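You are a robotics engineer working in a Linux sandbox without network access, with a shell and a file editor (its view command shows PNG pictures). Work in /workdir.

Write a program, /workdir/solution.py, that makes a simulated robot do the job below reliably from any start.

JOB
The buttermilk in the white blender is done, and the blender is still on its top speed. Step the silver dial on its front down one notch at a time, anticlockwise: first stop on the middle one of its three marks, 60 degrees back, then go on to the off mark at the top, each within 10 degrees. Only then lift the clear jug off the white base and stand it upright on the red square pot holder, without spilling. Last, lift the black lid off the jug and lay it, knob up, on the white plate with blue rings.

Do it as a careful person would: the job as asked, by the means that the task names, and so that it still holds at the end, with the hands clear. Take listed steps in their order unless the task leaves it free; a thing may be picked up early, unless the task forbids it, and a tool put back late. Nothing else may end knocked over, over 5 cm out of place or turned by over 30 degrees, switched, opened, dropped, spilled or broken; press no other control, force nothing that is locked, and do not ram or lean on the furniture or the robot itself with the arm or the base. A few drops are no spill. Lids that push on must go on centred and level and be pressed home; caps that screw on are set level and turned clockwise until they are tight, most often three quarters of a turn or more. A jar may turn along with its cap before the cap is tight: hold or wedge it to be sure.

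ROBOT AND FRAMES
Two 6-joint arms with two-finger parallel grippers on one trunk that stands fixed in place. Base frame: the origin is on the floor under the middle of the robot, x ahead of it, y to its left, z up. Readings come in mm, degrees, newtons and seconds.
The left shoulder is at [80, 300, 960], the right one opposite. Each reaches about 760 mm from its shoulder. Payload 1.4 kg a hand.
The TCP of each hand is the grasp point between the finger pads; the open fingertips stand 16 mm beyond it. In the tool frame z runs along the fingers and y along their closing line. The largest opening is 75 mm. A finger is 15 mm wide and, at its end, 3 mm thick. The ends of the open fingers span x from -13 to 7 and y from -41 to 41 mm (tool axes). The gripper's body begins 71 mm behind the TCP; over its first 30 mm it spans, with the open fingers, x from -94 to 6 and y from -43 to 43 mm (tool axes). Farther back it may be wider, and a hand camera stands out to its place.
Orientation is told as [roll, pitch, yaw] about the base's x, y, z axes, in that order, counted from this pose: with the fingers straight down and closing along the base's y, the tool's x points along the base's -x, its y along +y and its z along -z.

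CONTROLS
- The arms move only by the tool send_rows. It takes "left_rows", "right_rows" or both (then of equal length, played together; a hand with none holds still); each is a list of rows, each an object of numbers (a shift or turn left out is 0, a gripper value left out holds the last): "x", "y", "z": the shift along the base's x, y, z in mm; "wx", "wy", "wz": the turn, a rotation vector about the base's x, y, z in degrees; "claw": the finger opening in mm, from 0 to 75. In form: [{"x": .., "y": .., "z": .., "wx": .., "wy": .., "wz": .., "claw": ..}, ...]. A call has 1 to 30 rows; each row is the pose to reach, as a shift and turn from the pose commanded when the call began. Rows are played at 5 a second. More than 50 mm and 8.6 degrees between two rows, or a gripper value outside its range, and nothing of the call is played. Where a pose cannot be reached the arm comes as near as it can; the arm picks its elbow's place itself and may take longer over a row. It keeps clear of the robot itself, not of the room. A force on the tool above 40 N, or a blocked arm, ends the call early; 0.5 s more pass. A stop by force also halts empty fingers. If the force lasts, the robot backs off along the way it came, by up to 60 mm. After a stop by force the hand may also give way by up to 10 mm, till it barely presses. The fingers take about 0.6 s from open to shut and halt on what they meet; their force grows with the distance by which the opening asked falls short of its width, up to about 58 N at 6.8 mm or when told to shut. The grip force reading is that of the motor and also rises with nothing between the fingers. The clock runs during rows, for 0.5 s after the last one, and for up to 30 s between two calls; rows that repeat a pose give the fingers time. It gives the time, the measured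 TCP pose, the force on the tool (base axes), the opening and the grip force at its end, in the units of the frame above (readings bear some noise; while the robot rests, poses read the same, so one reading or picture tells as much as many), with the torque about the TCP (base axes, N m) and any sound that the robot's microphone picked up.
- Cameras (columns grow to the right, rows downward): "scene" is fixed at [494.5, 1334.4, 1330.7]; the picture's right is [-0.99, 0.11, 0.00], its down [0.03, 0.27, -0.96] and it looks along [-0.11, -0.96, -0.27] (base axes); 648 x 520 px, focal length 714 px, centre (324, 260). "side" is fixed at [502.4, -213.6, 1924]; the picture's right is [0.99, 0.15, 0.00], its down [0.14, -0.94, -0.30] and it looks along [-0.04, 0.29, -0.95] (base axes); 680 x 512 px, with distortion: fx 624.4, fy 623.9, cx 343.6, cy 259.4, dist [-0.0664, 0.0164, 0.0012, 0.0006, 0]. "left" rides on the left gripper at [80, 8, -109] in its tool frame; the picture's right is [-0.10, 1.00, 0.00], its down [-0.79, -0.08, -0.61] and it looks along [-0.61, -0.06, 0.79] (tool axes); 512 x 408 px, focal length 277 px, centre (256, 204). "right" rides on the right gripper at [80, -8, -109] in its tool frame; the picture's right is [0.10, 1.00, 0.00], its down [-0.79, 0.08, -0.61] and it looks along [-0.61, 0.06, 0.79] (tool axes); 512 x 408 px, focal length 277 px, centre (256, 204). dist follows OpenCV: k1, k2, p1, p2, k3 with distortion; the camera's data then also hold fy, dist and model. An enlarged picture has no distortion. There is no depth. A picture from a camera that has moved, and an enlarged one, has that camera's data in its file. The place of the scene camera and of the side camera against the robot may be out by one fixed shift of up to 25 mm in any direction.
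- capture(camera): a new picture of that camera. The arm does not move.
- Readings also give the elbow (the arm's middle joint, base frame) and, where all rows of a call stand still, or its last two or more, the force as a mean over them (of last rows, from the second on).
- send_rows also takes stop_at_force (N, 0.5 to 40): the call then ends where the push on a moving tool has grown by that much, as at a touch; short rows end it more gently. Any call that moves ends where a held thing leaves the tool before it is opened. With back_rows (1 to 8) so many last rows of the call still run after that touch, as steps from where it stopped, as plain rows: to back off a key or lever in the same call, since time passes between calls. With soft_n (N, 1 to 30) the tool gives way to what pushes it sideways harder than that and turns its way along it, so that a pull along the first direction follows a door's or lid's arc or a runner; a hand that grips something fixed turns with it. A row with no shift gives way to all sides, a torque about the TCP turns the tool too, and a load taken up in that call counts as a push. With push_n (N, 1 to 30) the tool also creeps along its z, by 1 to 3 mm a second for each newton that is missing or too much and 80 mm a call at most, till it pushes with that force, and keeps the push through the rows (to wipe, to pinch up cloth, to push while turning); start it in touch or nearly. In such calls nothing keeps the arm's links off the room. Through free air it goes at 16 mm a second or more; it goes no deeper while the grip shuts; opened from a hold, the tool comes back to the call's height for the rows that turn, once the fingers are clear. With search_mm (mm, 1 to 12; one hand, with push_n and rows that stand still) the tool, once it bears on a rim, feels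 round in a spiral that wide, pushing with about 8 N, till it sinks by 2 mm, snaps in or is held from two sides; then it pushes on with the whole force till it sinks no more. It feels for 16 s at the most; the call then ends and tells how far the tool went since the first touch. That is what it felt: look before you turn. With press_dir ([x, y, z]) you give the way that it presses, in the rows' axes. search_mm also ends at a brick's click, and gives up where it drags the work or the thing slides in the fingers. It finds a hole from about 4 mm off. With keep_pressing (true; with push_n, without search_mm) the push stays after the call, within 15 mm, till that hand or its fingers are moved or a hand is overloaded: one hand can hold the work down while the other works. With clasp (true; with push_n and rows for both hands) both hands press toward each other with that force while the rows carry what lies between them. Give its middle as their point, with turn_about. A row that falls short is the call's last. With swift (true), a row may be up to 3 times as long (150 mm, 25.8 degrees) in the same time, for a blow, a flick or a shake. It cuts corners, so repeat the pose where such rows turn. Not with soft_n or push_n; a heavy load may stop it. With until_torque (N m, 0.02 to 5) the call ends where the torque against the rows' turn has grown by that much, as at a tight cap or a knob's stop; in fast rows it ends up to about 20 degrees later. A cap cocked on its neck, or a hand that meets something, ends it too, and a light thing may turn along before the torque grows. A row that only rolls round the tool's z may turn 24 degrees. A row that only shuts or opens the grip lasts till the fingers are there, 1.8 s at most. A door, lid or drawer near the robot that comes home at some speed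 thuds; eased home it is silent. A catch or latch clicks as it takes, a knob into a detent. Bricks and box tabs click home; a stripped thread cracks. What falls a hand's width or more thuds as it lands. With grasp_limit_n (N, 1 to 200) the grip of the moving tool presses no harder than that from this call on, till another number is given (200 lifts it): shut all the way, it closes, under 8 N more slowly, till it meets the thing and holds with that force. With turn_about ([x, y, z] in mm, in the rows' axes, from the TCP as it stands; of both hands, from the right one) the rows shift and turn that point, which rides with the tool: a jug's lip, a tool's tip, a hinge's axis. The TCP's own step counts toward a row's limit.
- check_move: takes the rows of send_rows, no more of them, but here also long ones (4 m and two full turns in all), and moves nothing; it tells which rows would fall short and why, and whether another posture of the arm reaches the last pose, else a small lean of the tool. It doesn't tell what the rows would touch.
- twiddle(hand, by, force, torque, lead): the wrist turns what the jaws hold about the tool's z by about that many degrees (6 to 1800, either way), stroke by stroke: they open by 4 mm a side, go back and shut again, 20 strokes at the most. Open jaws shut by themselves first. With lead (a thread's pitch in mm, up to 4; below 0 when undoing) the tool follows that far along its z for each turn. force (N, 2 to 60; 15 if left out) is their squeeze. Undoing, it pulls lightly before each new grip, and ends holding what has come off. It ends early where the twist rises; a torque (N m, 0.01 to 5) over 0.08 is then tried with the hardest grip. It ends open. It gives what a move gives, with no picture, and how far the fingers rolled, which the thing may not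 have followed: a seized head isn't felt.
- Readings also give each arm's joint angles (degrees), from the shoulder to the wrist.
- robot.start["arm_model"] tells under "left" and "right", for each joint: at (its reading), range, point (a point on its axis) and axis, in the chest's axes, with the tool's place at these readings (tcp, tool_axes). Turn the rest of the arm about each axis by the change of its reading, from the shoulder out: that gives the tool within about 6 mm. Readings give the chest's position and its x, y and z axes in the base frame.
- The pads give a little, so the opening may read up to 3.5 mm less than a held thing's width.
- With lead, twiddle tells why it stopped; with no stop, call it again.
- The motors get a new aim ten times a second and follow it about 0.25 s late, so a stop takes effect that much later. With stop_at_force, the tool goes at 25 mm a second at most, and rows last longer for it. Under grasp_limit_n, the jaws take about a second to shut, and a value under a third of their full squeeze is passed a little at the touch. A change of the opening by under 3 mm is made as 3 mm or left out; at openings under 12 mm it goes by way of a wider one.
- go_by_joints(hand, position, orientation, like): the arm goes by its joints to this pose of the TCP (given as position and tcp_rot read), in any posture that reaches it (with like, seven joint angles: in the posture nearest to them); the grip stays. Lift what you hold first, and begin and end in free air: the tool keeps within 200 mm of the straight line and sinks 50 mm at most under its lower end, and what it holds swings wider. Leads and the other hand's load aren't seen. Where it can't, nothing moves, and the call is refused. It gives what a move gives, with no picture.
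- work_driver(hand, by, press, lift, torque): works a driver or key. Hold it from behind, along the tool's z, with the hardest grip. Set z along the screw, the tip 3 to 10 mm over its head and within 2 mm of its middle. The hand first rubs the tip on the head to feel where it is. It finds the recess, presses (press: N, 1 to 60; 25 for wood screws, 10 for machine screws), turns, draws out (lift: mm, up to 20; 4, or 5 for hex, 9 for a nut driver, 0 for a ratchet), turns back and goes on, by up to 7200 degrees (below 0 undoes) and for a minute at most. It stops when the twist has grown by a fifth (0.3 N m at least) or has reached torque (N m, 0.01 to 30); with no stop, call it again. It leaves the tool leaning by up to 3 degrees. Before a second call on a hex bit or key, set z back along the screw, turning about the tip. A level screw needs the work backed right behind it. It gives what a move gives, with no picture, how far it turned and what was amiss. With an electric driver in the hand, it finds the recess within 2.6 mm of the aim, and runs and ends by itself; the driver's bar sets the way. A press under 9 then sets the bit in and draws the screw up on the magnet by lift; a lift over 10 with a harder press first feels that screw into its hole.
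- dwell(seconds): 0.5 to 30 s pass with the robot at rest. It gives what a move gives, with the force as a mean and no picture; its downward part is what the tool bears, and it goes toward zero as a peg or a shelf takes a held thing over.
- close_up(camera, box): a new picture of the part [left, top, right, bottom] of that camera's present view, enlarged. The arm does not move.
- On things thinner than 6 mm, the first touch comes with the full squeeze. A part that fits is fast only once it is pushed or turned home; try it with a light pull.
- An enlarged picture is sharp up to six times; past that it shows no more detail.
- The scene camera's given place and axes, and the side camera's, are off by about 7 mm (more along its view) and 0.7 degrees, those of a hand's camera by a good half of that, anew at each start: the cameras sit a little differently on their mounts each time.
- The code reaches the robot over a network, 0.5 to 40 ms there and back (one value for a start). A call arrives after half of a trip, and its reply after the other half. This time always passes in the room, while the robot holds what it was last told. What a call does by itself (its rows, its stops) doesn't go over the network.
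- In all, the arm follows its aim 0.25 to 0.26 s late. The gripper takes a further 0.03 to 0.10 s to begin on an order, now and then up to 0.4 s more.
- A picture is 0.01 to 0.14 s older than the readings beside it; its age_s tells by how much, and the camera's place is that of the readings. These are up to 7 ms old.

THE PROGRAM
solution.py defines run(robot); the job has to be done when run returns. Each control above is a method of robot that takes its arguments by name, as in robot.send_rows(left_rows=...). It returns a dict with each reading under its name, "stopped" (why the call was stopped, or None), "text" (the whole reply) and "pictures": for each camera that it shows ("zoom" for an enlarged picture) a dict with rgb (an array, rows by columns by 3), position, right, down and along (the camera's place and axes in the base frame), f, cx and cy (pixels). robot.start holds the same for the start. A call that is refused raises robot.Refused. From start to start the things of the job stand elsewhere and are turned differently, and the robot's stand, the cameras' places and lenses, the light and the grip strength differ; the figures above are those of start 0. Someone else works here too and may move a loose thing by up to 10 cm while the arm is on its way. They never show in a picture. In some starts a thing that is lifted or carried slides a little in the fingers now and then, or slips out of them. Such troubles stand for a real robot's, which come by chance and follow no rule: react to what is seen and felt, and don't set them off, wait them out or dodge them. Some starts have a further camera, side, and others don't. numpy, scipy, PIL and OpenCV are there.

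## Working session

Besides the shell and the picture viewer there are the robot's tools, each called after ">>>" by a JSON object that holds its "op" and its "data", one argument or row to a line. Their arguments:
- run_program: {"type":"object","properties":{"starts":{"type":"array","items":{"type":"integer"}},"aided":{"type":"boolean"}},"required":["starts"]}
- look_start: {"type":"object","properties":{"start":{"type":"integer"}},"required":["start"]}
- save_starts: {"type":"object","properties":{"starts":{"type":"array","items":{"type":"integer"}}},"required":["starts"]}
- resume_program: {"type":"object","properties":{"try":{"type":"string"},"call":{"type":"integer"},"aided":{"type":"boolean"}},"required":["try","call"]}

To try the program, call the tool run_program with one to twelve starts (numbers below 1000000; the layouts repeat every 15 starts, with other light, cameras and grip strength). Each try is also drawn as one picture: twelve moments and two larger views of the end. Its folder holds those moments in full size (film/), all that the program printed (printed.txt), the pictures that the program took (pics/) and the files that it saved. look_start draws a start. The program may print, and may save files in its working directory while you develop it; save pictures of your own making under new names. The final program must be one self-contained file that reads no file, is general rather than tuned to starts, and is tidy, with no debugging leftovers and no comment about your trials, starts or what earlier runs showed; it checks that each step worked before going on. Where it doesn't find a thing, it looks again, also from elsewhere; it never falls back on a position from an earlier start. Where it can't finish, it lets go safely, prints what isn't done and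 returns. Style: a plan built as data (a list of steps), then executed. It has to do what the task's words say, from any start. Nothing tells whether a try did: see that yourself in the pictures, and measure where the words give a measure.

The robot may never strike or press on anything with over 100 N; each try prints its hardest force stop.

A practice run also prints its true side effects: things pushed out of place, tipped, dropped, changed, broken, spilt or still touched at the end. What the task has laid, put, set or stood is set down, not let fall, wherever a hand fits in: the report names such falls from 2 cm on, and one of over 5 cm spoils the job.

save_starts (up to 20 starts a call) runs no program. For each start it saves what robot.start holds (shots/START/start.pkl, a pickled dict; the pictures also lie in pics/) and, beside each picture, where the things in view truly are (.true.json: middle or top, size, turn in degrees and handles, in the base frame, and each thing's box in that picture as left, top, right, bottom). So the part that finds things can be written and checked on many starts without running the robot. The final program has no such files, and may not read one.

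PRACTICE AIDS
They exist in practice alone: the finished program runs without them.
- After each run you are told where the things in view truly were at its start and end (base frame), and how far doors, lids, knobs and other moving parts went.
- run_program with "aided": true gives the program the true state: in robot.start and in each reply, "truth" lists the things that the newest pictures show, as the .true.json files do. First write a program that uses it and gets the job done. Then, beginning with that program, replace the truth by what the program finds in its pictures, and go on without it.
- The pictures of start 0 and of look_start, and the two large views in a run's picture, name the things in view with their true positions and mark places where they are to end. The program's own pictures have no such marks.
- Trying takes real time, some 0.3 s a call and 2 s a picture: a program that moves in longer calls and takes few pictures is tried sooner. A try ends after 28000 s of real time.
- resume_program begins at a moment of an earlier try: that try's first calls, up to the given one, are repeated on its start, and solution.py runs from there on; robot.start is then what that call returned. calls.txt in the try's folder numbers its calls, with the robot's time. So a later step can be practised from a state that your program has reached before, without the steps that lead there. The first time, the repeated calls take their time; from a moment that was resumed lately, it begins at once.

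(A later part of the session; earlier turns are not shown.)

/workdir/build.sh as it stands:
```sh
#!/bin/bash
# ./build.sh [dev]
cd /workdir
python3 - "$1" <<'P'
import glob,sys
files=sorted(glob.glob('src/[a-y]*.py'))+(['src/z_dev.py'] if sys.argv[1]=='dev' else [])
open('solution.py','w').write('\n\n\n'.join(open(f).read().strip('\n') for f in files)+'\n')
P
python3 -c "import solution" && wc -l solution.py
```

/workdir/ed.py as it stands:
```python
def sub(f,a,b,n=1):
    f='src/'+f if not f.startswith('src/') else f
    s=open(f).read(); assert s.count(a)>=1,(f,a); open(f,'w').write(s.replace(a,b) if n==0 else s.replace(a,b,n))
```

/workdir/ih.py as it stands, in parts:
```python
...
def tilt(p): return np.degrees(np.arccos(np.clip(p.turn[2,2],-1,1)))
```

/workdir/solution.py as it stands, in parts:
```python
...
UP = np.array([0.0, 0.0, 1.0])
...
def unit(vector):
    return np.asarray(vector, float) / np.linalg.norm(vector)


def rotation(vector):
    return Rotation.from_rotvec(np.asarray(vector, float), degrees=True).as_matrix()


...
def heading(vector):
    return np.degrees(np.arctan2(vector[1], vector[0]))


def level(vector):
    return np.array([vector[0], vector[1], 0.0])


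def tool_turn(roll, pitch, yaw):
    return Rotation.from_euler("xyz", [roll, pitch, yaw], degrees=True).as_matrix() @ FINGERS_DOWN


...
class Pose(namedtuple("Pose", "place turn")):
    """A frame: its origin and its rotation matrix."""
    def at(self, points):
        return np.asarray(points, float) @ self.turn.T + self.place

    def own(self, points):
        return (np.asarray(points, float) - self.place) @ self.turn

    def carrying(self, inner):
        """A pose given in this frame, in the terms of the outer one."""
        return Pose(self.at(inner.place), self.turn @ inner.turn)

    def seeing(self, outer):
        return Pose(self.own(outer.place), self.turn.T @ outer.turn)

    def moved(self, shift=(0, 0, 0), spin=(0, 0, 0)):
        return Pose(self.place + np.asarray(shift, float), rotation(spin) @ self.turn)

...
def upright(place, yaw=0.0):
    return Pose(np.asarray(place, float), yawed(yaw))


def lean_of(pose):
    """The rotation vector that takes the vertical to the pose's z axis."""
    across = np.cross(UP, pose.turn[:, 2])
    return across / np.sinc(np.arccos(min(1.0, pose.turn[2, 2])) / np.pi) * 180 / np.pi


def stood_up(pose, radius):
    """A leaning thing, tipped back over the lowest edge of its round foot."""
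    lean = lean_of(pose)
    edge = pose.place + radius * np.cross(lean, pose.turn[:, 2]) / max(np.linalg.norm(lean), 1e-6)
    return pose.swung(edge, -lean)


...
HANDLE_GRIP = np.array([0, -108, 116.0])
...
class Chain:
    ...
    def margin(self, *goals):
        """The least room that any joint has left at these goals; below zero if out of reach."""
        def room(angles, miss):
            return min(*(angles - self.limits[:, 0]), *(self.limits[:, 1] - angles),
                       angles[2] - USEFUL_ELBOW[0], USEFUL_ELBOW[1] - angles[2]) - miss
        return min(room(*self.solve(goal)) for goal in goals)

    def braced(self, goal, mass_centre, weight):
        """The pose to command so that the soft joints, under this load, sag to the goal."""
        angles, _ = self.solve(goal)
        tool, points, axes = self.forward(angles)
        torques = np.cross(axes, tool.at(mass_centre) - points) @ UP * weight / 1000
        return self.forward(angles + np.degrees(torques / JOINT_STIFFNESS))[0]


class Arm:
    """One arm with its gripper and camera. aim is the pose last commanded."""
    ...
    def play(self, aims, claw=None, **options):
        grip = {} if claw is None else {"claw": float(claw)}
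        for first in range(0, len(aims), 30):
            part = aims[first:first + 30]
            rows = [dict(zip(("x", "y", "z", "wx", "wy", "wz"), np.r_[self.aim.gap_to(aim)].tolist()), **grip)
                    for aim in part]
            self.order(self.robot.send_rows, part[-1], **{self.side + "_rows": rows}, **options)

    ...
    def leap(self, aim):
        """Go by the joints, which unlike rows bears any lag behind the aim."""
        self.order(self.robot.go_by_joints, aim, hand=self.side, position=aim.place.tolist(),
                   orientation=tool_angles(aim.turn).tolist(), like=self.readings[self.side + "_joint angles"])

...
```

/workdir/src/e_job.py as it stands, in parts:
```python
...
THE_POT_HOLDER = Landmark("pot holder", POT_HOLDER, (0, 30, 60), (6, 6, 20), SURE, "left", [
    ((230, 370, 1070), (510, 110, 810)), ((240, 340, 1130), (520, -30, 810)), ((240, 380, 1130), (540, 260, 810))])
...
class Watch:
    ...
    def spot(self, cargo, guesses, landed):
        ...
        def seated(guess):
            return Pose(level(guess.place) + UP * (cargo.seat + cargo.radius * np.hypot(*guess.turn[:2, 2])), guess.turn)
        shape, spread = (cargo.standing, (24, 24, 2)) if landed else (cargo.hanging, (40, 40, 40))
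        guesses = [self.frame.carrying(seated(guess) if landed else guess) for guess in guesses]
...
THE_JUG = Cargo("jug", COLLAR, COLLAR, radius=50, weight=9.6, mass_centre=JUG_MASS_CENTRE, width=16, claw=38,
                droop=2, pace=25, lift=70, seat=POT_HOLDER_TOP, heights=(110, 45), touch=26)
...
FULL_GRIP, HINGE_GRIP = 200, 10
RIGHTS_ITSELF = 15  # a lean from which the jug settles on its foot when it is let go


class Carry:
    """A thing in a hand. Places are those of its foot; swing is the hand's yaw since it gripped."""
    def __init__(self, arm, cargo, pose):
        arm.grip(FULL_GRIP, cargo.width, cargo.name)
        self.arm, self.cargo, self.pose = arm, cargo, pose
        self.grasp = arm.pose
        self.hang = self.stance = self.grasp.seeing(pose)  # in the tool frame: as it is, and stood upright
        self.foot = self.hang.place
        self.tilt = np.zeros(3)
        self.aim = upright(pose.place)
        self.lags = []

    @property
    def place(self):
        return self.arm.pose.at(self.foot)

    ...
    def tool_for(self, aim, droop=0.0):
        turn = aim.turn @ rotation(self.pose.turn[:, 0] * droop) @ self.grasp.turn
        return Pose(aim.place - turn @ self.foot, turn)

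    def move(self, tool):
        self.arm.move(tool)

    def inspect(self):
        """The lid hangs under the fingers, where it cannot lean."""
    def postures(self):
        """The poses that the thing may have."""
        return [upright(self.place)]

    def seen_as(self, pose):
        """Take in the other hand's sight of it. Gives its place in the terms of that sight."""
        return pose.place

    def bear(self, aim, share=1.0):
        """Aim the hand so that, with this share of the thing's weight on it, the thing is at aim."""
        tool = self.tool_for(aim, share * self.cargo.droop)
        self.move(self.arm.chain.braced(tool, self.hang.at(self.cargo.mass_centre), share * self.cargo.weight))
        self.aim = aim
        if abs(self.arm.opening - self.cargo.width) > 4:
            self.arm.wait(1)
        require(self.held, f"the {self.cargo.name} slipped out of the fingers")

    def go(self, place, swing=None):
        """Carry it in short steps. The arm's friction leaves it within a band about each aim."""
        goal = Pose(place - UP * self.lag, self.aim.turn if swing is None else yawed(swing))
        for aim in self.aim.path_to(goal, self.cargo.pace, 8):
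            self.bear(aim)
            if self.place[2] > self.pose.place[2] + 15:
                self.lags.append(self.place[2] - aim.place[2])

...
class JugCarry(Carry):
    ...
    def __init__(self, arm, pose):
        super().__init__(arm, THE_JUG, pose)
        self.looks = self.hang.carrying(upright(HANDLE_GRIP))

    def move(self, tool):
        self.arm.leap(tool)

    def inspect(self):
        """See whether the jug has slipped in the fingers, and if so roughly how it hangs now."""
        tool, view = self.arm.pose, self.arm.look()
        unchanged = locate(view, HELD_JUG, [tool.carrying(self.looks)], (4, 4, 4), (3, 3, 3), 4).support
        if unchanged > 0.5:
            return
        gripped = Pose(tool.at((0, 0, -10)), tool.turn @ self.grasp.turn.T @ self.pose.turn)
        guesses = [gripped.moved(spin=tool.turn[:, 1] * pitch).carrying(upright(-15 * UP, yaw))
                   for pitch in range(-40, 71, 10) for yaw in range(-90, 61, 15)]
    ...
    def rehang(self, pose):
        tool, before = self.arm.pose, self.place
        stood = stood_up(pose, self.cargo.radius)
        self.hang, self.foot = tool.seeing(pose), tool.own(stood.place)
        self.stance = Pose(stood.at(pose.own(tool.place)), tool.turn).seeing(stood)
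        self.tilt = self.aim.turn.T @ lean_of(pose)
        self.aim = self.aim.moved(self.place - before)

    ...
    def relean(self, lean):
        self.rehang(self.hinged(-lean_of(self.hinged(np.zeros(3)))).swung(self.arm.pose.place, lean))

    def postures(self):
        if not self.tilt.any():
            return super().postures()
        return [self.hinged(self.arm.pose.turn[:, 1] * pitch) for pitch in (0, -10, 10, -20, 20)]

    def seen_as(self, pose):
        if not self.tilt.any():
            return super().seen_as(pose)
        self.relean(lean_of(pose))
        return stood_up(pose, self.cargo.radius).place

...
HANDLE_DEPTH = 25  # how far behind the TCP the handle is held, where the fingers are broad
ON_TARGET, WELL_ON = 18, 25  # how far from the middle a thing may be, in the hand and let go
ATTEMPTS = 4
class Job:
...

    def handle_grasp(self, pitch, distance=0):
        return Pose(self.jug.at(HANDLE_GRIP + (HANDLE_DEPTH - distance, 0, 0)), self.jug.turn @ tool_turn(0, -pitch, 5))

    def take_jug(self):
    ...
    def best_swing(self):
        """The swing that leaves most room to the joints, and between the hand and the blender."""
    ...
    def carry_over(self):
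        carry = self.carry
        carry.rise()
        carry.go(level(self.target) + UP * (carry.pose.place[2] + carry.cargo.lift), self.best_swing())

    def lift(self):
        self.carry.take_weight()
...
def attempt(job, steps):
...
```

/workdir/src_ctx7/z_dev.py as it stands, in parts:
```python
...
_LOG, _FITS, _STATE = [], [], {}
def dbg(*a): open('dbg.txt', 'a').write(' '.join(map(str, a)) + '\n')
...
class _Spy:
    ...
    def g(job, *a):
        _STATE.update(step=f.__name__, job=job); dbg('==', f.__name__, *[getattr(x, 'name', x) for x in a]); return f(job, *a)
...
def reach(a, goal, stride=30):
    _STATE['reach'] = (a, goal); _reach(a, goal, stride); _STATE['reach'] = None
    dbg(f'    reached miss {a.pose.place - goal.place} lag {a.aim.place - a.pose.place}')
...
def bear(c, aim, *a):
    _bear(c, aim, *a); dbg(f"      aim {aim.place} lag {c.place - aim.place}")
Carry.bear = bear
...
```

```bash
cd /workdir; cat res.py; cat off.py; cat fv.py; cat pv.py; ls runs | tail -30
```

```text
"""python3 res.py RUN: short digest per start"""
import sys,glob,re,os
for d in sorted(glob.glob(f'runs/{sys.argv[1]}_start*'),key=lambda d:int(d.split('start')[1])):
    L=open(d+'/dbg.txt').read().split('\n'); out=[d.split('start')[1]]; step=''; lifts=0; tilts=[]; first=None; ws=[]
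    for l in L:
        if l.startswith('== '): step=l[3:]; lifts+=step.startswith('lift')
        if 'TRUE blender jug' in l:
            m=re.search(r'tilt (\d+) yaw (\S+)',l)
            if step.startswith(('lift','set_down')) and lifts==1:
                tilts.append(int(m[1]))
                if first is None: first=m[2]
        m=re.search(r'^\[(\d+)\].* w=(\S+) g=(\S+).*foot',l)
        if m and step.startswith(('lift','set_down')):
            w=float(m[2])
            if not(14.5<w<18.5 or 48<w<52.5): ws.append((int(m[1]),w))
    low=[(re.search(r'fit (\w+) (\S+)',l).groups()) for l in L if l.startswith('    fit') and float(l.split()[2])<.72]
    print(*out,'yaw at grip',first,'tilts',''.join(f'{t:x}' if t<16 else '!' for t in tilts),'widths',ws,'low',low,[l[6:] for l in L if l.startswith('PRINT')])
"""python3 off.py RUN: true end offsets (aided runs)"""
from ih import *
import sys
for d in sorted(glob.glob(f'runs/{sys.argv[1]}_start*'),key=lambda d:int(d.split('start')[1])):
    s=d.split('start')[1]; st,log,fits=load(sys.argv[1],s); T={}; first={}; J=None
    for n,step,kw,r in log:
        tr=r.get('truth')
        if not tr or 'camera' not in kw: continue
        for t in (tr['things'] if isinstance(tr,dict) else tr): T[t['name']]=t; first.setdefault(t['name'],t)
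        if step=='check_placed' and J is None: J=true_jug(r)
    p=T['pot holder']; y=np.radians(p['yaw']); c=np.array(p['centre'][:2])
    est=[f for f in fits if f['name']=='COLLAR'][-1]; pad=[f for f in fits if f['name']=='POT_HOLDER'][-1]
    print(s,'pad yaw',round(p['yaw']),'moved',np.round(c-first['pot holder']['centre'][:2]),'jug-truthmid',np.round(J.place[:2]-c),'seen',np.round((est['pose'][0]-pad['pose'][0])[:2]),'lid',np.round(np.array(T['blender lid']['centre'])-T['dinner plate']['centre']))
"""python3 fv.py RUN START calls|names cols scale : overlay of logged fits -> v/a.png"""
from dv import *
def load(run,start):
    d=f'runs/{run}_start{start}/'; st,log=pickle.load(open(d+'log.pkl','rb')); return st,log,pickle.load(open(d+'fits.pkl','rb'))
def view_of(st,log,f):
    name,step,kw,r=log[f['call']-1]; h=kw['camera']; pic=list(r['pictures'].values())[0]
    ln=Lens(st['pictures'][h],toolpose(st,h)); ln.error=f['error']; v=View(pic,Pose(*f['tool']),ln,f['opening']); v.rgb=pic['rgb']; v.reply=r; v.pic=pic; v.hand=h; return v
def true_of(v,name):
    tr=v.reply.get('truth')
    for t in (tr['things'] if isinstance(tr,dict) else tr or []):
        if t['name']==name: return t
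def overlay(st,log,fits,call,s=1.25,label=''):
    fs=[f for f in fits if f['call']==call and f['name']!='TIPS']; v=view_of(st,log,fs[0])
    im=draw(v,[(globals()[f['name']],Pose(*f['pose'])) for f in fs],s)
    cv2.putText(im,f"{label} {call} "+' '.join(f"{f['name']} {f['support']:.2f}" for f in fs),(4,16),0,.5,(0,255,0),1); return im
if __name__=='__main__':
    ims=[]
    for start in sys.argv[2].split(','):
        st,log,fits=load(sys.argv[1],start); calls=[]
        for k in sys.argv[3].split(','):
            if k.isdigit(): calls.append(int(k))
            else:
                n,_,i=k.partition(':'); c=sorted({f['call'] for f in fits if f['name']==n}); calls+=c if not i else ([c[int(i)]] if -len(c)<=int(i)<len(c) else [])
        ims+=[overlay(st,log,fits,c,float(sys.argv[5]),start) for c in calls]
    mont(ims,int(sys.argv[4]),'v/a.png',1)
"""python3 pv.py RUN START calls cols scale: raw pictures, brightened"""
from fv import *
from PIL import Image
st,log,fits=load(sys.argv[1],sys.argv[2]); ims=[]; s=float(sys.argv[5]); cols=int(sys.argv[4])
for c in map(int,sys.argv[3].split(',')):
    im=list(log[c-1][3]['pictures'].values())[0]['rgb']; im=cv2.resize(im,(int(512*s),int(408*s)),interpolation=cv2.INTER_CUBIC)
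    im=(255*(im/255.)**.55).astype(np.uint8); cv2.putText(im,str(c),(4,16),0,.5,(0,255,0),1); ims.append(im)
while len(ims)%cols: ims.append(ims[0]*0)
Image.fromarray(np.vstack([np.hstack(ims[i:i+cols]) for i in range(0,len(ims),cols)])).save('v/a.png')
035_start23
035_start41
035_start43
036_start51
037_start63
037_start64
037_start65
037_start66
037_start67
037_start68
037_start69
037_start70
037_start71
037_start72
037_start73
037_start74
038_start51
039_start51
040_start51
040_start52
041_start51
041_start52
041_start54
041_start55
042_start51
042_start52
042_start54
042_start55
042_start56
042_start57
```

```bash
cd /workdir && cp -r src src_ctx8 && ./build.sh >/dev/null && time python3 k1.py; cat x1.py; cat ed.py; cat ih.py
```

```text
0 [670. -60.] [480. 100.] base 28 0:[ 2  7 13 21] g62 20:[ 3 10 17 28] g27 40:[ 8 15 22 33] g25 60:[16 21 28 40] g7 80:[36 42 44 44] g14
1 [720. -10.] [530. 150.] base 44 0:[ 7 12 18 27] g62 20:[11 17 24 35] g27 40:[18 25 32 44] g25 60:[36 41 43 41] g7 80:[-99 -99 -99 -99] g14
2 [720. -60.] [620. 142.] base 40 0:[17 22 29 44] g1 20:[42 34 44 44] g6 40:[ 27  30  31 -99] g-18 60:[-99 -99 -99 -99] g-5 80:[-99 -99 -99 -99] g35
3 [ 670. -110.] [509.  65.] base 27 0:[ 2  7 14 23] g37 20:[ 4 10 18 29] g11 40:[ 9 16 23 34] g13 60:[17 23 29 42] g-4 80:[29 34 37 34] g12
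4 [ 720. -110.] [530.  21.] base 37 0:[ 1  7 14 24] g60 20:[ 4 11 18 29] g18 40:[10 16 23 35] g4 60:[18 23 29 42] g-5 80:[25 30 32 26] g-6
5 [720. -60.] [530. 100.] base 40 0:[ 5 10 16 25] g62 20:[ 7 14 21 32] g27 40:[14 20 28 40] g25 60:[25 31 41 44] g7 80:[ 13  15 -99 -99] g14
6 [670. -60.] [512. 119.] base 28 0:[ 4  9 15 24] g36 20:[ 7 13 20 31] g12 40:[13 19 27 39] g12 60:[23 29 37 44] g-3 80:[ 19  22  22 -99] g14
7 [670. -60.] [547. 127.] base 28 0:[ 7 12 18 28] g8 20:[11 17 24 36] g-2 40:[19 25 33 44] g-14 60:[34 39 41 38] g-12 80:[-99 -99 -99 -99] g17
8 [670. -10.] [480. 150.] base 29 0:[ 4  9 14 22] g62 20:[ 6 12 19 30] g27 40:[11 18 25 37] g25 60:[20 26 34 44] g7 80:[26 31 33 26] g14
9 [670. -60.] [508. 133.] base 28 0:[ 5 10 15 24] g45 20:[ 7 13 20 31] g25 40:[13 20 27 39] g21 60:[24 30 39 44] g11 80:[ 17  21  20 -99] g29
10 [670. -60.] [521. 151.] base 28 0:[ 7 12 17 26] g43 20:[10 16 23 34] g31 40:[17 23 31 44] g21 60:[39 44 44 44] g22 80:[-99 -99 -99 -99] g43
11 [670. -60.] [480. 100.] base 28 0:[ 2  7 13 21] g62 20:[ 3 10 17 28] g27 40:[ 8 15 22 33] g25 60:[16 21 28 40] g7 80:[36 42 44 44] g14
12 [670. -60.] [479.  63.] base 28 0:[ 0  6 12 21] g61 20:[ 1  8 16 27] g18 40:[ 6 13 20 31] g-0 60:[13 19 25 36] g-6 80:[20 24 31 44] g-10
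13 [670. -60.] [480. 100.] base 28 0:[ 2  7 13 21] g62 20:[ 3 10 17 28] g27 40:[ 8 15 22 33] g25 60:[16 21 28 40] g7 80:[36 42 44 44] g14
14 [670. -10.] [472. 119.] base 29 0:[ 2  7 13 21] g68 20:[ 3 10 17 28] g26 40:[ 8 15 22 34] g9 60:[16 22 29 41] g2 80:[36 41 44 44] g-1


# ---- experiment: slack injection
HANDLE_DEPTH = DEPTH_
def slacken(job, width, rows):
    c = job.carry; a = c.arm; aim = a.aim
    r = a.robot.send_rows(right_rows=[{'claw': float(width)}] * rows + [{'claw': 0.0}] * 4); a.readings.update(r)
    a.robot.capture(camera='right')
    c.bear(c.aim); a.wait(1); c.inspect()
def hover(job, height):
    c = job.carry; c.take_weight(); c.rise()
    for dz in (0, 15, 0, 15, 0, 15, height):
        c.go(level(c.aim.place) + UP * (c.pose.place[2] + 70 + dz)); c.inspect()
def lift(job): pass
def take_jug(self):
    arm = self.right
    pitch = max((85, 90), key=lambda pitch: min(5, arm.chain.margin(self.handle_grasp(pitch).moved(70 * UP))))
    arm.reach(self.handle_grasp(pitch, 66 + HANDLE_DEPTH))
    self.jug = sight(arm.look(), "handle", HANDLE_BEND, self.jug, (4, 18, 18), (1, 0.5, 0), 3)
    arm.reach(self.handle_grasp(pitch, 31 + HANDLE_DEPTH), 12)
    self.jug = sight(arm.look(), "handle", HANDLE_BEND, self.jug, (3, 8, 8), (0, 0, 0), 2)
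    arm.reach(self.handle_grasp(pitch), 8)
    arm.look()
    self.carry = JugCarry(arm, THE_JUG, self.jug)
    arm.look()
PLAN = [('x', [(_traced(s[0]), *s[1:]) for s in [(Job.rest, 'left', 'right'), (Job.find_blender,), (Job.find_jug,), (take_jug,), (lift,), (hover, 50),
               (slacken, 38, 2), (slacken, 38, 2), (slacken, 45, 3)]])]
ATTEMPTS = 1
RECOVERY = []
def sub(f,a,b,n=1):
    f='src/'+f if not f.startswith('src/') else f
    s=open(f).read(); assert s.count(a)>=1,(f,a); open(f,'w').write(s.replace(a,b) if n==0 else s.replace(a,b,n))
from fv import *
import glob,re
def true_jug(r):
    tr=r.get('truth'); T={t['name']:t for t in (tr['things'] if isinstance(tr,dict) else tr or [])}
    if 'blender jug' not in T or 'blender lid' not in T or not T['blender jug'].get('handles'): return None
    c=np.array(T['blender jug']['centre']); L=np.array(T['blender lid']['centre'])-c; H=np.array(T['blender jug']['handles'][0])-c
    a=unit(L+25/83*H); h=H-24*a; h=unit(h-(h@a)*a)
    return Pose(c-103*a-25*h,np.array([np.cross(-h,a),-h,a]).T)
def snaps(run,start):
    st,log,fits=load(run,start); last=dict(st); err=[f['error'] for f in fits if f['name'].startswith('HANDLE')][0]
    ln=Lens(st['pictures']['right'],toolpose(st,'right')); ln.error=err; out=[]; jug=None
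    for i,(n,step,kw,r) in enumerate(log):
        if 'right_position' in r: last.update(r)
        for f in fits:
            if f['call']==i+1 and f['name'].startswith('HANDLE'): jug=Pose(*f['pose']); hang=None
        if n=='capture' and kw['camera']=='right' and last['right_finger_force']>20 and jug is not None:
            tool=toolpose(last,'right'); v=View(r['pictures']['right'],tool,ln,last['right_grip_width']); v.rgb=r['pictures']['right']['rgb']
            if hang is None: hang=Pose(tool.own(jug.place),tool.turn.T@jug.turn)
            v.call=i+1; v.true=true_jug(r); v.hang=hang; v.start=start; out.append(v)
    return out
def lifted(shape,h): return [p._replace(points=p.points+h*UP,keep=None) for p in shape]
def tilt(p): return np.degrees(np.arccos(np.clip(p.turn[2,2],-1,1)))
real	2m25.021s
user	2m16.813s
sys	0m0.083s
```

```bash
cd /workdir && for d in 037_start73 037_start65 035_start41 035_start23; do echo == $d; awk '/^== lift/{c++} c==1' runs/$d/dbg.txt | grep -E "^\[|^==|REHANG|PRINT" | sed -E 's/ r=\[[^]]*\]//; s/ F=\[[^]]*\]//; s/ p=\[[^]]*\]//; s/ q=\[[^]]*\]//' | head -42 | cut -c1-130; done
```

```text
== 037_start73
== lift
[75] t=83.4 go_by_joints right w=15.3 g=50.2 foot=[669.8 -60.  967.8]
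[76] t=84.1 go_by_joints right w=15.3 g=49.5 foot=[670.6 -59.7 971.6]
[77] t=84.9 go_by_joints right w=15.3 g=50.8 foot=[668.2 -59.1 976.8]
[78] t=85.7 go_by_joints right w=15.3 g=50.2 foot=[ 671.4  -58.8 1001.5]
[79] t=86.4 go_by_joints right w=15.3 g=50.0 foot=[ 671.7  -59.  1028.2]
[80] t=86.4 capture right
[81] t=88.1 go_by_joints right w=15.3 g=49.8 foot=[ 655.6  -46.4 1024.2]
[82] t=88.8 go_by_joints right w=15.3 g=50.3 foot=[ 635.8  -30.1 1027. ]
[83] t=89.6 go_by_joints right w=15.3 g=49.8 foot=[ 616.   -14.7 1025.4]
[84] t=90.3 go_by_joints right w=15.3 g=50.0 foot=[ 597.8    1.4 1027.7]
[85] t=91.1 go_by_joints right w=15.3 g=50.1 foot=[ 577.6   17.5 1028.6]
[86] t=91.8 go_by_joints right w=41.2 g=8.7 foot=[ 558.4   41.5 1042.1]
[87] t=93.3 dwell  heard: thud
[88] t=94.1 go_by_joints right w=16.8 g=49.7 foot=[ 538.5   59.6 1043.3]
[89] t=94.8 go_by_joints right w=16.8 g=49.7 foot=[ 517.6   76.1 1046. ]
[90] t=95.6 go_by_joints right w=16.8 g=49.8 foot=[ 499.1   91.2 1044. ]
[91] t=96.3 go_by_joints right w=16.8 g=49.6 foot=[ 480.1  106.9 1046.7]
[92] t=97.1 go_by_joints right w=16.8 g=49.2 foot=[ 461.7  123.5 1048.9]
== set_down
[93] t=97.1 close_up left
[94] t=98.2 go_by_joints right w=16.8 g=50.3 foot=[ 458.5  122.5 1024.8]
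[95] t=99.0 go_by_joints right w=16.8 g=50.3 foot=[ 458.5  122.5 1009.8]
[96] t=99.8 go_by_joints right w=16.8 g=49.8 foot=[457.9 122.5 997.6]
[97] t=100.5 go_by_joints right w=16.8 g=49.9 foot=[458.7 121.9 973.2]
[98] t=101.3 go_by_joints right w=16.8 g=49.4 foot=[459.5 123.1 953.2]
[99] t=102.3 dwell 
[100] t=102.3 capture right
    REHANG lean [ 21.4 -11.7   0. ] |24| place [584.2 120.3 941.1] tcp in jug [ 10.2 -65.1 136.3] pivot [26.4 48.3 18.4]
[101] t=102.3 close_up left
[102] t=107.7 go_by_joints right w=16.8 g=49.6 foot=[575.8 118.8 931.1]
[103] t=108.4 go_by_joints right w=16.8 g=50.5 foot=[556.  119.9 927.3]
[104] t=109.2 go_by_joints right w=16.8 g=50.1 foot=[533.6 120.6 915.5]
[105] t=110.0 go_by_joints right w=16.8 g=50.1 foot=[514.  122.8 909. ]
[106] t=110.7 go_by_joints right w=16.8 g=49.9 foot=[496.7 125.6 910.9]
[107] t=111.5 go_by_joints right w=16.8 g=50.0 foot=[478.9 128.4 912.5]
[108] t=112.5 dwell 
[109] t=112.5 capture right
[110] t=112.5 close_up left
PRINT Looking again: the pot holder has been moved.
[111] t=115.7 go_by_joints right w=16.8 g=50.1 foot=[469.9 118.3 906.6]
[112] t=116.5 go_by_joints right w=16.8 g=49.8 foot=[470.5 120.2 939.4]
== 037_start65
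== lift
[80] t=87.3 go_by_joints right w=14.4 g=51.1 foot=[722.4 -66.  934.5]
[81] t=88.1 go_by_joints right w=14.4 g=51.1 foot=[724.2 -65.5 938. ]
[82] t=88.9 go_by_joints right w=14.4 g=51.3 foot=[718.9 -66.9 940.1]
[83] t=89.7 go_by_joints right w=14.4 g=51.0 foot=[721.1 -66.7 966. ]
[84] t=90.5 go_by_joints right w=14.4 g=51.4 foot=[720.6 -66.9 999.8]
[85] t=90.5 capture right
[86] t=92.2 go_by_joints right w=14.4 g=51.0 foot=[703.  -56.1 981.7]
[87] t=93.0 go_by_joints right w=14.4 g=51.1 foot=[683.9 -38.7 990.7]
[88] t=93.8 go_by_joints right w=17.5 g=51.2 foot=[ 668.9    5.1 1058.7]
[89] t=94.5 go_by_joints right w=17.8 g=51.4 foot=[ 661.1    3.8 1058.4]
[90] t=95.3 go_by_joints right w=17.8 g=51.5 foot=[ 642.6   17.3 1057.5]
[91] t=96.1 go_by_joints right w=18.0 g=51.2 foot=[ 614.3   37.3 1039.7]
[92] t=96.9 go_by_joints right w=17.8 g=51.1 foot=[ 589.4   51.6 1026.1]
[93] t=97.6 go_by_joints right w=17.8 g=51.1 foot=[ 564.1   64.8 1005.5]
[94] t=98.4 go_by_joints right w=17.8 g=50.9 foot=[ 542.7   81.  1003.6]
[95] t=99.2 go_by_joints right w=17.8 g=50.8 foot=[ 522.9   94.3 1005.3]
[96] t=99.9 go_by_joints right w=17.8 g=51.0 foot=[ 502.6  108.8 1005.2]
== set_down
[97] t=99.9 close_up left
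[98] t=101.1 go_by_joints right w=17.8 g=50.9 foot=[500.2 107.8 985.2]
[99] t=101.9 go_by_joints right w=17.8 g=50.4 foot=[499.9 108.9 974.1]
[100] t=102.7 go_by_joints right w=17.8 g=51.0 foot=[500.8 107.6 957.6]
[101] t=103.4 go_by_joints right w=17.8 g=50.5 foot=[500.3 108.1 932.3]
[102] t=104.2 go_by_joints right w=17.8 g=50.5 foot=[502.7 109.6 915.9]
[103] t=105.2 dwell 
[104] t=105.2 capture right
    REHANG lean [-14.1  58.1   0. ] |60| place [482.2  14.1 820.5] tcp in jug [  -3.6 -109.8  133.4] pivot [-188.2  -45.7  -70.3]
[105] t=105.2 close_up left
    REHANG lean [-13.3  50.5   0. ] |52| place [509.   17.3 817.3] tcp in jug [  -3.6 -109.8  133.4] pivot [-161.4  -42.5  -73.5]
[106] t=111.0 go_by_joints right w=17.8 g=51.8 foot=[521.6  23.  818.7]
[107] t=111.8 go_by_joints right w=17.8 g=50.9 foot=[527.7  44.1 831.7]
[108] t=112.6 go_by_joints right w=17.8 g=51.4 foot=[532.8  62.3 841.4]
[109] t=113.4 go_by_joints right w=17.8 g=51.1 foot=[537.9  81.7 853.9]
[110] t=114.2 go_by_joints right w=17.8 g=50.7 foot=[543.3 100.2 865.2]
[111] t=115.1 go_by_joints right w=17.8 g=51.2 foot=[547.6 120.8 878.3]
[112] t=116.1 dwell 
[113] t=116.1 capture right
[114] t=116.1 close_up left
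    REHANG lean [-16.4  46.    0. ] |49| place [553.9 119.6 880.1] tcp in jug [  -3.6 -109.8  133.4] pivot [-146.1  -52.1  -74.6]
[115] t=119.2 go_by_joints right w=17.8 g=51.4 foot=[553.3 116.1 876. ]
[116] t=120.0 go_by_joints right w=17.8 g=51.1 foot=[551.2 113.9 865.8]
== 035_start41
== lift
[69] t=86.3 go_by_joints right w=15.1 g=55.5 foot=[670.4 -62.9 961.6]
[70] t=87.1 go_by_joints right w=15.1 g=55.6 foot=[672.9 -62.8 965.8]
[71] t=87.8 go_by_joints right w=15.1 g=55.3 foot=[669.  -63.1 967.6]
[72] t=88.6 go_by_joints right w=15.1 g=56.0 foot=[672.4 -62.3 992.3]
[73] t=89.4 go_by_joints right w=34.2 g=10.0 foot=[ 674.6  -59.2 1024.5]
[74] t=90.9 dwell 
[75] t=90.9 capture right
    REHANG lean [-0.  13.1  0. ] |13| place [667.4 -70.4 995.7] tcp in jug [  18.1 -102.5  124.8] pivot [-29.8  -0.   -9.1]
[76] t=96.1 go_by_joints right w=15.2 g=56.1 foot=[ 668.7  -71.  1020.2]
[77] t=96.1 capture right
[78] t=97.8 go_by_joints right w=15.2 g=55.3 foot=[ 651.   -54.8 1015.1]
[79] t=98.6 go_by_joints right w=15.2 g=55.7 foot=[ 632.1  -39.7 1018.1]
[80] t=99.3 go_by_joints right w=15.2 g=56.1 foot=[ 613.6  -24.1 1018.6]
[81] t=100.1 go_by_joints right w=15.2 g=55.9 foot=[ 594.4   -7.  1022.4]
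[82] t=100.8 go_by_joints right w=15.2 g=56.6 foot=[ 576.6    9.3 1023.8]
[83] t=101.6 go_by_joints right w=15.2 g=55.6 foot=[ 557.6   24.9 1025.2]
[84] t=102.3 go_by_joints right w=15.2 g=56.2 foot=[ 538.8   42.4 1025.8]
[85] t=103.1 go_by_joints right w=27.1 g=9.9 foot=[ 518.4   66.5 1037.1]
[86] t=104.6 dwell  heard: thud
[87] t=105.3 go_by_joints right w=17.2 g=56.0 foot=[ 501.1   92.7 1056.5]
[88] t=106.1 go_by_joints right w=17.2 g=55.6 foot=[ 482.3  108.2 1055. ]
[89] t=106.8 go_by_joints right w=17.2 g=56.3 foot=[ 464.4  125.6 1058.2]
== set_down
[90] t=106.8 close_up left
[91] t=108.0 go_by_joints right w=17.2 g=55.8 foot=[ 461.5  123.7 1033.6]
[92] t=108.8 go_by_joints right w=17.2 g=55.7 foot=[ 462.3  125.  1015.9]
[93] t=109.5 go_by_joints right w=17.2 g=56.7 foot=[461.4 124.  999.9]
[94] t=110.3 go_by_joints right w=17.2 g=56.3 foot=[461.7 124.1 984.8]
[95] t=111.1 go_by_joints right w=17.2 g=55.6 foot=[461.6 124.5 959.9]
[96] t=112.1 dwell 
[97] t=112.1 capture right
    REHANG lean [ 11.6 -19.2   0. ] |22| place [617.1  76.2 968.3] tcp in jug [  0.5 -63.6 132.6] pivot [42.5 25.7 15.2]
[98] t=112.1 close_up left
[99] t=120.7 go_by_joints right w=17.2 g=56.1 foot=[610.7  70.1 955.8]
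[100] t=121.4 go_by_joints right w=17.2 g=56.2 foot=[590.6  78.2 941.3]
[101] t=122.2 go_by_joints right w=17.2 g=55.8 foot=[571.2  85.6 932.8]
[102] t=122.9 go_by_joints right w=17.2 g=55.8 foot=[550.7  91.1 919.9]
[103] t=123.7 go_by_joints right w=17.2 g=56.2 foot=[530.8  97.1 909.9]
[104] t=124.5 go_by_joints right w=17.2 g=55.9 foot=[511.1 104.9 902. ]
[105] t=125.2 go_by_joints right w=17.2 g=55.9 foot=[494.3 112.2 901.2]
[106] t=126.0 go_by_joints right w=17.2 g=56.2 foot=[479.  117.7 903.3]
== 035_start23
== lift
[72] t=89.3 go_by_joints right w=14.9 g=55.0 foot=[674.8 -13.1 934.7]
[73] t=90.1 go_by_joints right w=14.9 g=55.3 foot=[677.3 -11.9 938.1]
[74] t=90.9 go_by_joints right w=14.9 g=54.9 foot=[671.3 -13.1 941.1]
[75] t=91.7 go_by_joints right w=14.9 g=55.3 foot=[673.3 -13.  965.1]
[76] t=92.5 go_by_joints right w=14.9 g=55.0 foot=[673.5 -12.2 992.9]
[77] t=92.5 capture right
[78] t=94.3 go_by_joints right w=14.9 g=54.9 foot=[656.4   0.2 989.6]
[79] t=95.1 go_by_joints right w=14.9 g=55.1 foot=[635.4  16.3 989.9]
[80] t=95.9 go_by_joints right w=14.9 g=55.2 foot=[617.6  29.1 992. ]
[81] t=96.7 go_by_joints right w=14.9 g=54.9 foot=[598.6  44.6 992.6]
[82] t=97.4 go_by_joints right w=14.9 g=54.7 foot=[579.7  58.4 994.8]
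[83] t=98.2 go_by_joints right w=14.9 g=54.8 foot=[560.5  74.8 997.5]
[84] t=99.0 go_by_joints right w=14.9 g=54.8 foot=[542.1  88.9 997.1]
[85] t=99.7 go_by_joints right w=14.9 g=55.0 foot=[523.5 104.6 999.8]
[86] t=100.5 go_by_joints right w=14.9 g=55.7 foot=[ 504.6  119.2 1000.6]
[87] t=101.2 go_by_joints right w=14.9 g=54.6 foot=[ 487.   132.9 1001.9]
[88] t=102.0 go_by_joints right w=14.9 g=55.4 foot=[ 467.8  148.7 1004.4]
== set_down
[89] t=102.0 close_up left
[90] t=103.3 go_by_joints right w=14.9 g=55.2 foot=[464.9 146.6 980.1]
[91] t=104.1 go_by_joints right w=14.9 g=55.5 foot=[465.1 147.2 964.8]
[92] t=104.8 go_by_joints right w=14.9 g=55.0 foot=[465.5 147.1 952. ]
[93] t=105.6 go_by_joints right w=14.9 g=55.4 foot=[466.4 147.7 933. ]
[94] t=106.6 dwell 
[95] t=106.6 capture right
[96] t=106.6 close_up left
[97] t=109.0 go_by_joints right w=14.9 g=55.2 foot=[466.9 149.5 908.9]
[98] t=109.7 go_by_joints right w=14.9 g=55.0 foot=[469.8 151.2 888.1]
[99] t=110.5 go_by_joints right w=14.9 g=55.1 foot=[472.9 153.5 867.1]
[100] t=111.5 dwell 
[101] t=111.5 capture right
[102] t=111.5 close_up left
[103] t=113.7 go_by_joints right w=14.9 g=54.5 foot=[470.4 152.8 864.7]
[104] t=114.5 go_by_joints right w=14.9 g=54.6 foot=[470.3 152.5 859.9]
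[105] t=115.2 go_by_joints right w=14.6 g=54.9 foot=[471.2 154.  852. ]
[106] t=116.0 go_by_joints right w=14.6 g=55.5 foot=[471.2 154.  843.9]
[107] t=116.7 go_by_joints right w=14.6 g=55.4 foot=[471.3 154.5 835. ]
[108] t=117.5 go_by_joints right w=14.6 g=54.6 foot=[472.4 155.2 826.8]
[109] t=118.2 go_by_joints right w=14.6 g=54.7 foot=[472.5 155.2 818. ]
[110] t=118.9 go_by_joints right w=14.5 g=55.0 foot=[472.7 154.4 809.8]
[111] t=119.7 go_by_joints right w=14.5 g=55.5 foot=[472.6 155.4 802.1]
```

```bash
cd /workdir && python3 - <<'P'
from ed import sub
f='e_job.py'
sub(f,'''            return Pose(level(guess.place) + UP * (cargo.seat + cargo.radius * np.hypot(*guess.turn[:2, 2])), guess.turn)
''','''            height = cargo.seat + cargo.radius * np.hypot(*guess.turn[:2, 2])
            return Pose(level(guess.place) + UP * height, guess.turn)
''')
sub(f,'''RIGHTS_ITSELF = 15  # a lean from which the jug settles on its foot when it is let go
''','''RIGHTS_ITSELF = 15  # a lean from which the jug settles on its foot when it is let go
FULL_RAKE, RAKE_PER_MM = 22, 0.45  # how far the jug is tilted toward the hand, and per mm that it is up
''')
sub(f,'''        self.aim = upright(pose.place)
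        self.lags = []
''','''        self.aim = upright(pose.place)
        self.floor = pose.place[2]
        self.lags = []
''')
sub(f,'''    def move(self, tool):
        self.arm.move(tool)

''','''    def braced(self, aim, share):
        tool = self.tool_for(aim, share * self.cargo.droop)
        return self.arm.chain.braced(tool, self.hang.at(self.cargo.mass_centre), share * self.cargo.weight)

    def move(self, aim, share):
        self.arm.move(self.braced(aim, share))

''')
sub(f,'''        tool = self.tool_for(aim, share * self.cargo.droop)
        self.move(self.arm.chain.braced(tool, self.hang.at(self.cargo.mass_centre), share * self.cargo.weight))
        self.aim = aim
''','''        self.move(aim, share)
        self.aim = aim
''')
sub(f,'''        self.looks = self.hang.carrying(upright(HANDLE_GRIP))

    def move(self, tool):
        self.arm.leap(tool)
''','''        self.looks = self.hang.carrying(upright(HANDLE_GRIP))
        self.rake = np.zeros(3)

    def move(self, aim, share):
        """Tilt the jug toward the hand, as far as its height and the wrist allow. It then hangs on
        the fingers as on a hook, and does not rely on their squeeze alone."""
        height = aim.place[2] + self.lag - self.floor if share == 1 else 0
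        angles = np.arange(np.clip(RAKE_PER_MM * height, 0, FULL_RAKE), -5, -2)
        rakes = -np.outer(angles, aim.turn @ self.pose.turn[:, 1])
        self.rake, tool = max(((rake, self.braced(aim.moved(spin=rake), share)) for rake in rakes),
                              key=lambda choice: min(2, self.arm.chain.margin(choice[1])))
        self.arm.leap(tool)
''')
sub(f,'''        tool, before = self.arm.pose, self.place
        stood = stood_up(pose, self.cargo.radius)
        self.hang, self.foot = tool.seeing(pose), tool.own(stood.place)
''','''        before, self.hang = self.place, self.arm.pose.seeing(pose)
        tool = self.arm.pose.moved(spin=-self.rake)
        pose = tool.carrying(self.hang)
        stood = stood_up(pose, self.cargo.radius)
        self.foot = tool.own(stood.place)
''')
sub(f,'''            return super().postures()
''','''            return [Pose(self.place, rotation(self.rake))]
''')
sub(f,'''        if not self.tilt.any():
            return super().seen_as(pose)
        self.relean(lean_of(pose))
        return stood_up(pose, self.cargo.radius).place
''','''        if self.tilt.any():
            self.relean(lean_of(pose))
        return pose.place + self.arm.pose.turn @ (self.foot - self.hang.place)
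''')
sub(f,'''        carry.go(level(self.target) + UP * (carry.pose.place[2] + carry.cargo.lift), self.best_swing())
''','''        carry.go(level(self.target) + UP * (carry.pose.place[2] + carry.cargo.lift), self.best_swing())
        carry.floor = self.target[2] + carry.cargo.seat
''')
sub(f,'''    def handle_grasp(self, pitch, distance=0):
        return Pose(self.jug.at(HANDLE_GRIP + (HANDLE_DEPTH - distance, 0, 0)), self.jug.turn @ tool_turn(0, -pitch, 5))
''','''    def handle_grasp(self, distance=0):
        return self.jug.carrying(Pose(HANDLE_GRIP + (HANDLE_DEPTH - distance, 0, 0), HANDLE_TURN))
''')
sub(f,'''        pitch = max((85, 90), key=lambda pitch: min(5, arm.chain.margin(self.handle_grasp(pitch).moved(70 * UP))))
        arm.reach(self.handle_grasp(pitch, 66 + HANDLE_DEPTH))''','''        arm.reach(self.handle_grasp(66 + HANDLE_DEPTH))''')
sub(f,'self.handle_grasp(pitch, 31 + HANDLE_DEPTH)','self.handle_grasp(31 + HANDLE_DEPTH)')
sub(f,'self.handle_grasp(pitch), 8','self.handle_grasp(), 8')
sub(f,'''ON_TARGET, WELL_ON''','''HANDLE_TURN = tool_turn(0, -88, 5)
ON_TARGET, WELL_ON''')
sub('z_dev.py','''dbg(f"      aim {aim.place} lag {c.place - aim.place}")''','''dbg(f"      aim {aim.place} lag {c.place - aim.place} rake {getattr(c, 'rake', '')}")''')
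P
cat > x8.py <<'P'


# ---- experiment: the real carry under a weak grip
def truth_jug(r):
    tr = r.get('truth'); T = {t['name']: t for t in (tr['things'] if isinstance(tr, dict) else tr or [])}
    if 'blender jug' not in T or 'blender lid' not in T or not T['blender jug'].get('handles'): return None
    c = np.array(T['blender jug']['centre']); L = np.array(T['blender lid']['centre']) - c; H = np.array(T['blender jug']['handles'][0]) - c
    a = unit(L + 25 / 83 * H); h = H - 24 * a; h = unit(h - (h @ a) * a)
    return Pose(c - 103 * a - 25 * h, np.array([np.cross(-h, a), -h, a]).T)
def report(c, tag):
    a = c.arm; g = truth_jug(_LOG[-1][3]) or truth_jug(a.robot.capture(camera='right'))
    if g is None: dbg('X', tag, 'unseen'); return 99
    want = c.aim.turn @ c.pose.turn; want = rotation(c.rake) @ want
    rel = Pose(g.place, want.T @ g.turn); s = stood_up(rel, 50)
    dbg(f"X {tag:7s} [{len(_LOG)}] rake {-c.rake @ c.aim.turn[:,1]:.0f} tilt {np.linalg.norm(lean_of(g)):.0f} rel {np.round(lean_of(rel)[:2])} yaw {heading(s.turn[:,0]):.0f} low z {stood_up(g, 50).place[2]:.0f} tcp {np.round(g.own(a.pose.place))} w {a.opening} g {a.readings['right_finger_force']}")
    return np.linalg.norm(lean_of(g))
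_V = (VARIANTS_).get(int((os.getcwd().split('start')[-1] if 'start' in os.getcwd() else 0)), (5, 38, 22, 2))
HANDLE_TURN = tool_turn(0, -88, _V[0]); THE_JUG = THE_JUG._replace(claw=_V[1]); FULL_RAKE = _V[2]
_grip = Arm.grip
def grip(a, force, width, name):
    if name == 'jug': dbg('X ---', _V); a.play([a.aim] * 6, 0, grasp_limit_n=_V[3])
    else: _grip(a, force, width, name)
Arm.grip = grip
_n = [0]
def bear(c, aim, share=1.0):
    for _ in range(3):
        try: c.move(aim, share); break
        except Trouble as t: dbg('X stop', str(t)[:120])
    c.aim = aim; _n[0] += 1
    if _n[0] % 2 or _STATE['step'] != 'lift':
        if report(c, _STATE['step']) > 60: raise SystemError('over')
Carry.bear = bear
PLAN = [PLAN[0], PLAN[3]]
PLAN[1] = (PLAN[1][0], [s if s[-1] is not None and len(s) == 1 or s[1] is THE_POT_HOLDER else (s[0], THE_JUG) for s in PLAN[1][1]])
def accomplish(job, steps): return attempt(job, steps)
P
./xb.sh x8.py 's/VARIANTS_/{45:(5,38,22,2),56:(0,34,22,2),58:(-4,30,22,2),57:(0,34,22,2),50:(5,38,22,2),52:(0,34,22,2)}/' && tail -5 solution.py | cut -c1-150
```

```text
        if report(c, _STATE['step']) > 60: raise SystemError('over')
Carry.bear = bear
PLAN = [PLAN[0], PLAN[3]]
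PLAN[1] = (PLAN[1][0], [s if s[-1] is not None and len(s) == 1 or s[1] is THE_POT_HOLDER else (s[0], THE_JUG) for s in PLAN[1][1]])
def accomplish(job, steps): return attempt(job, steps)
```

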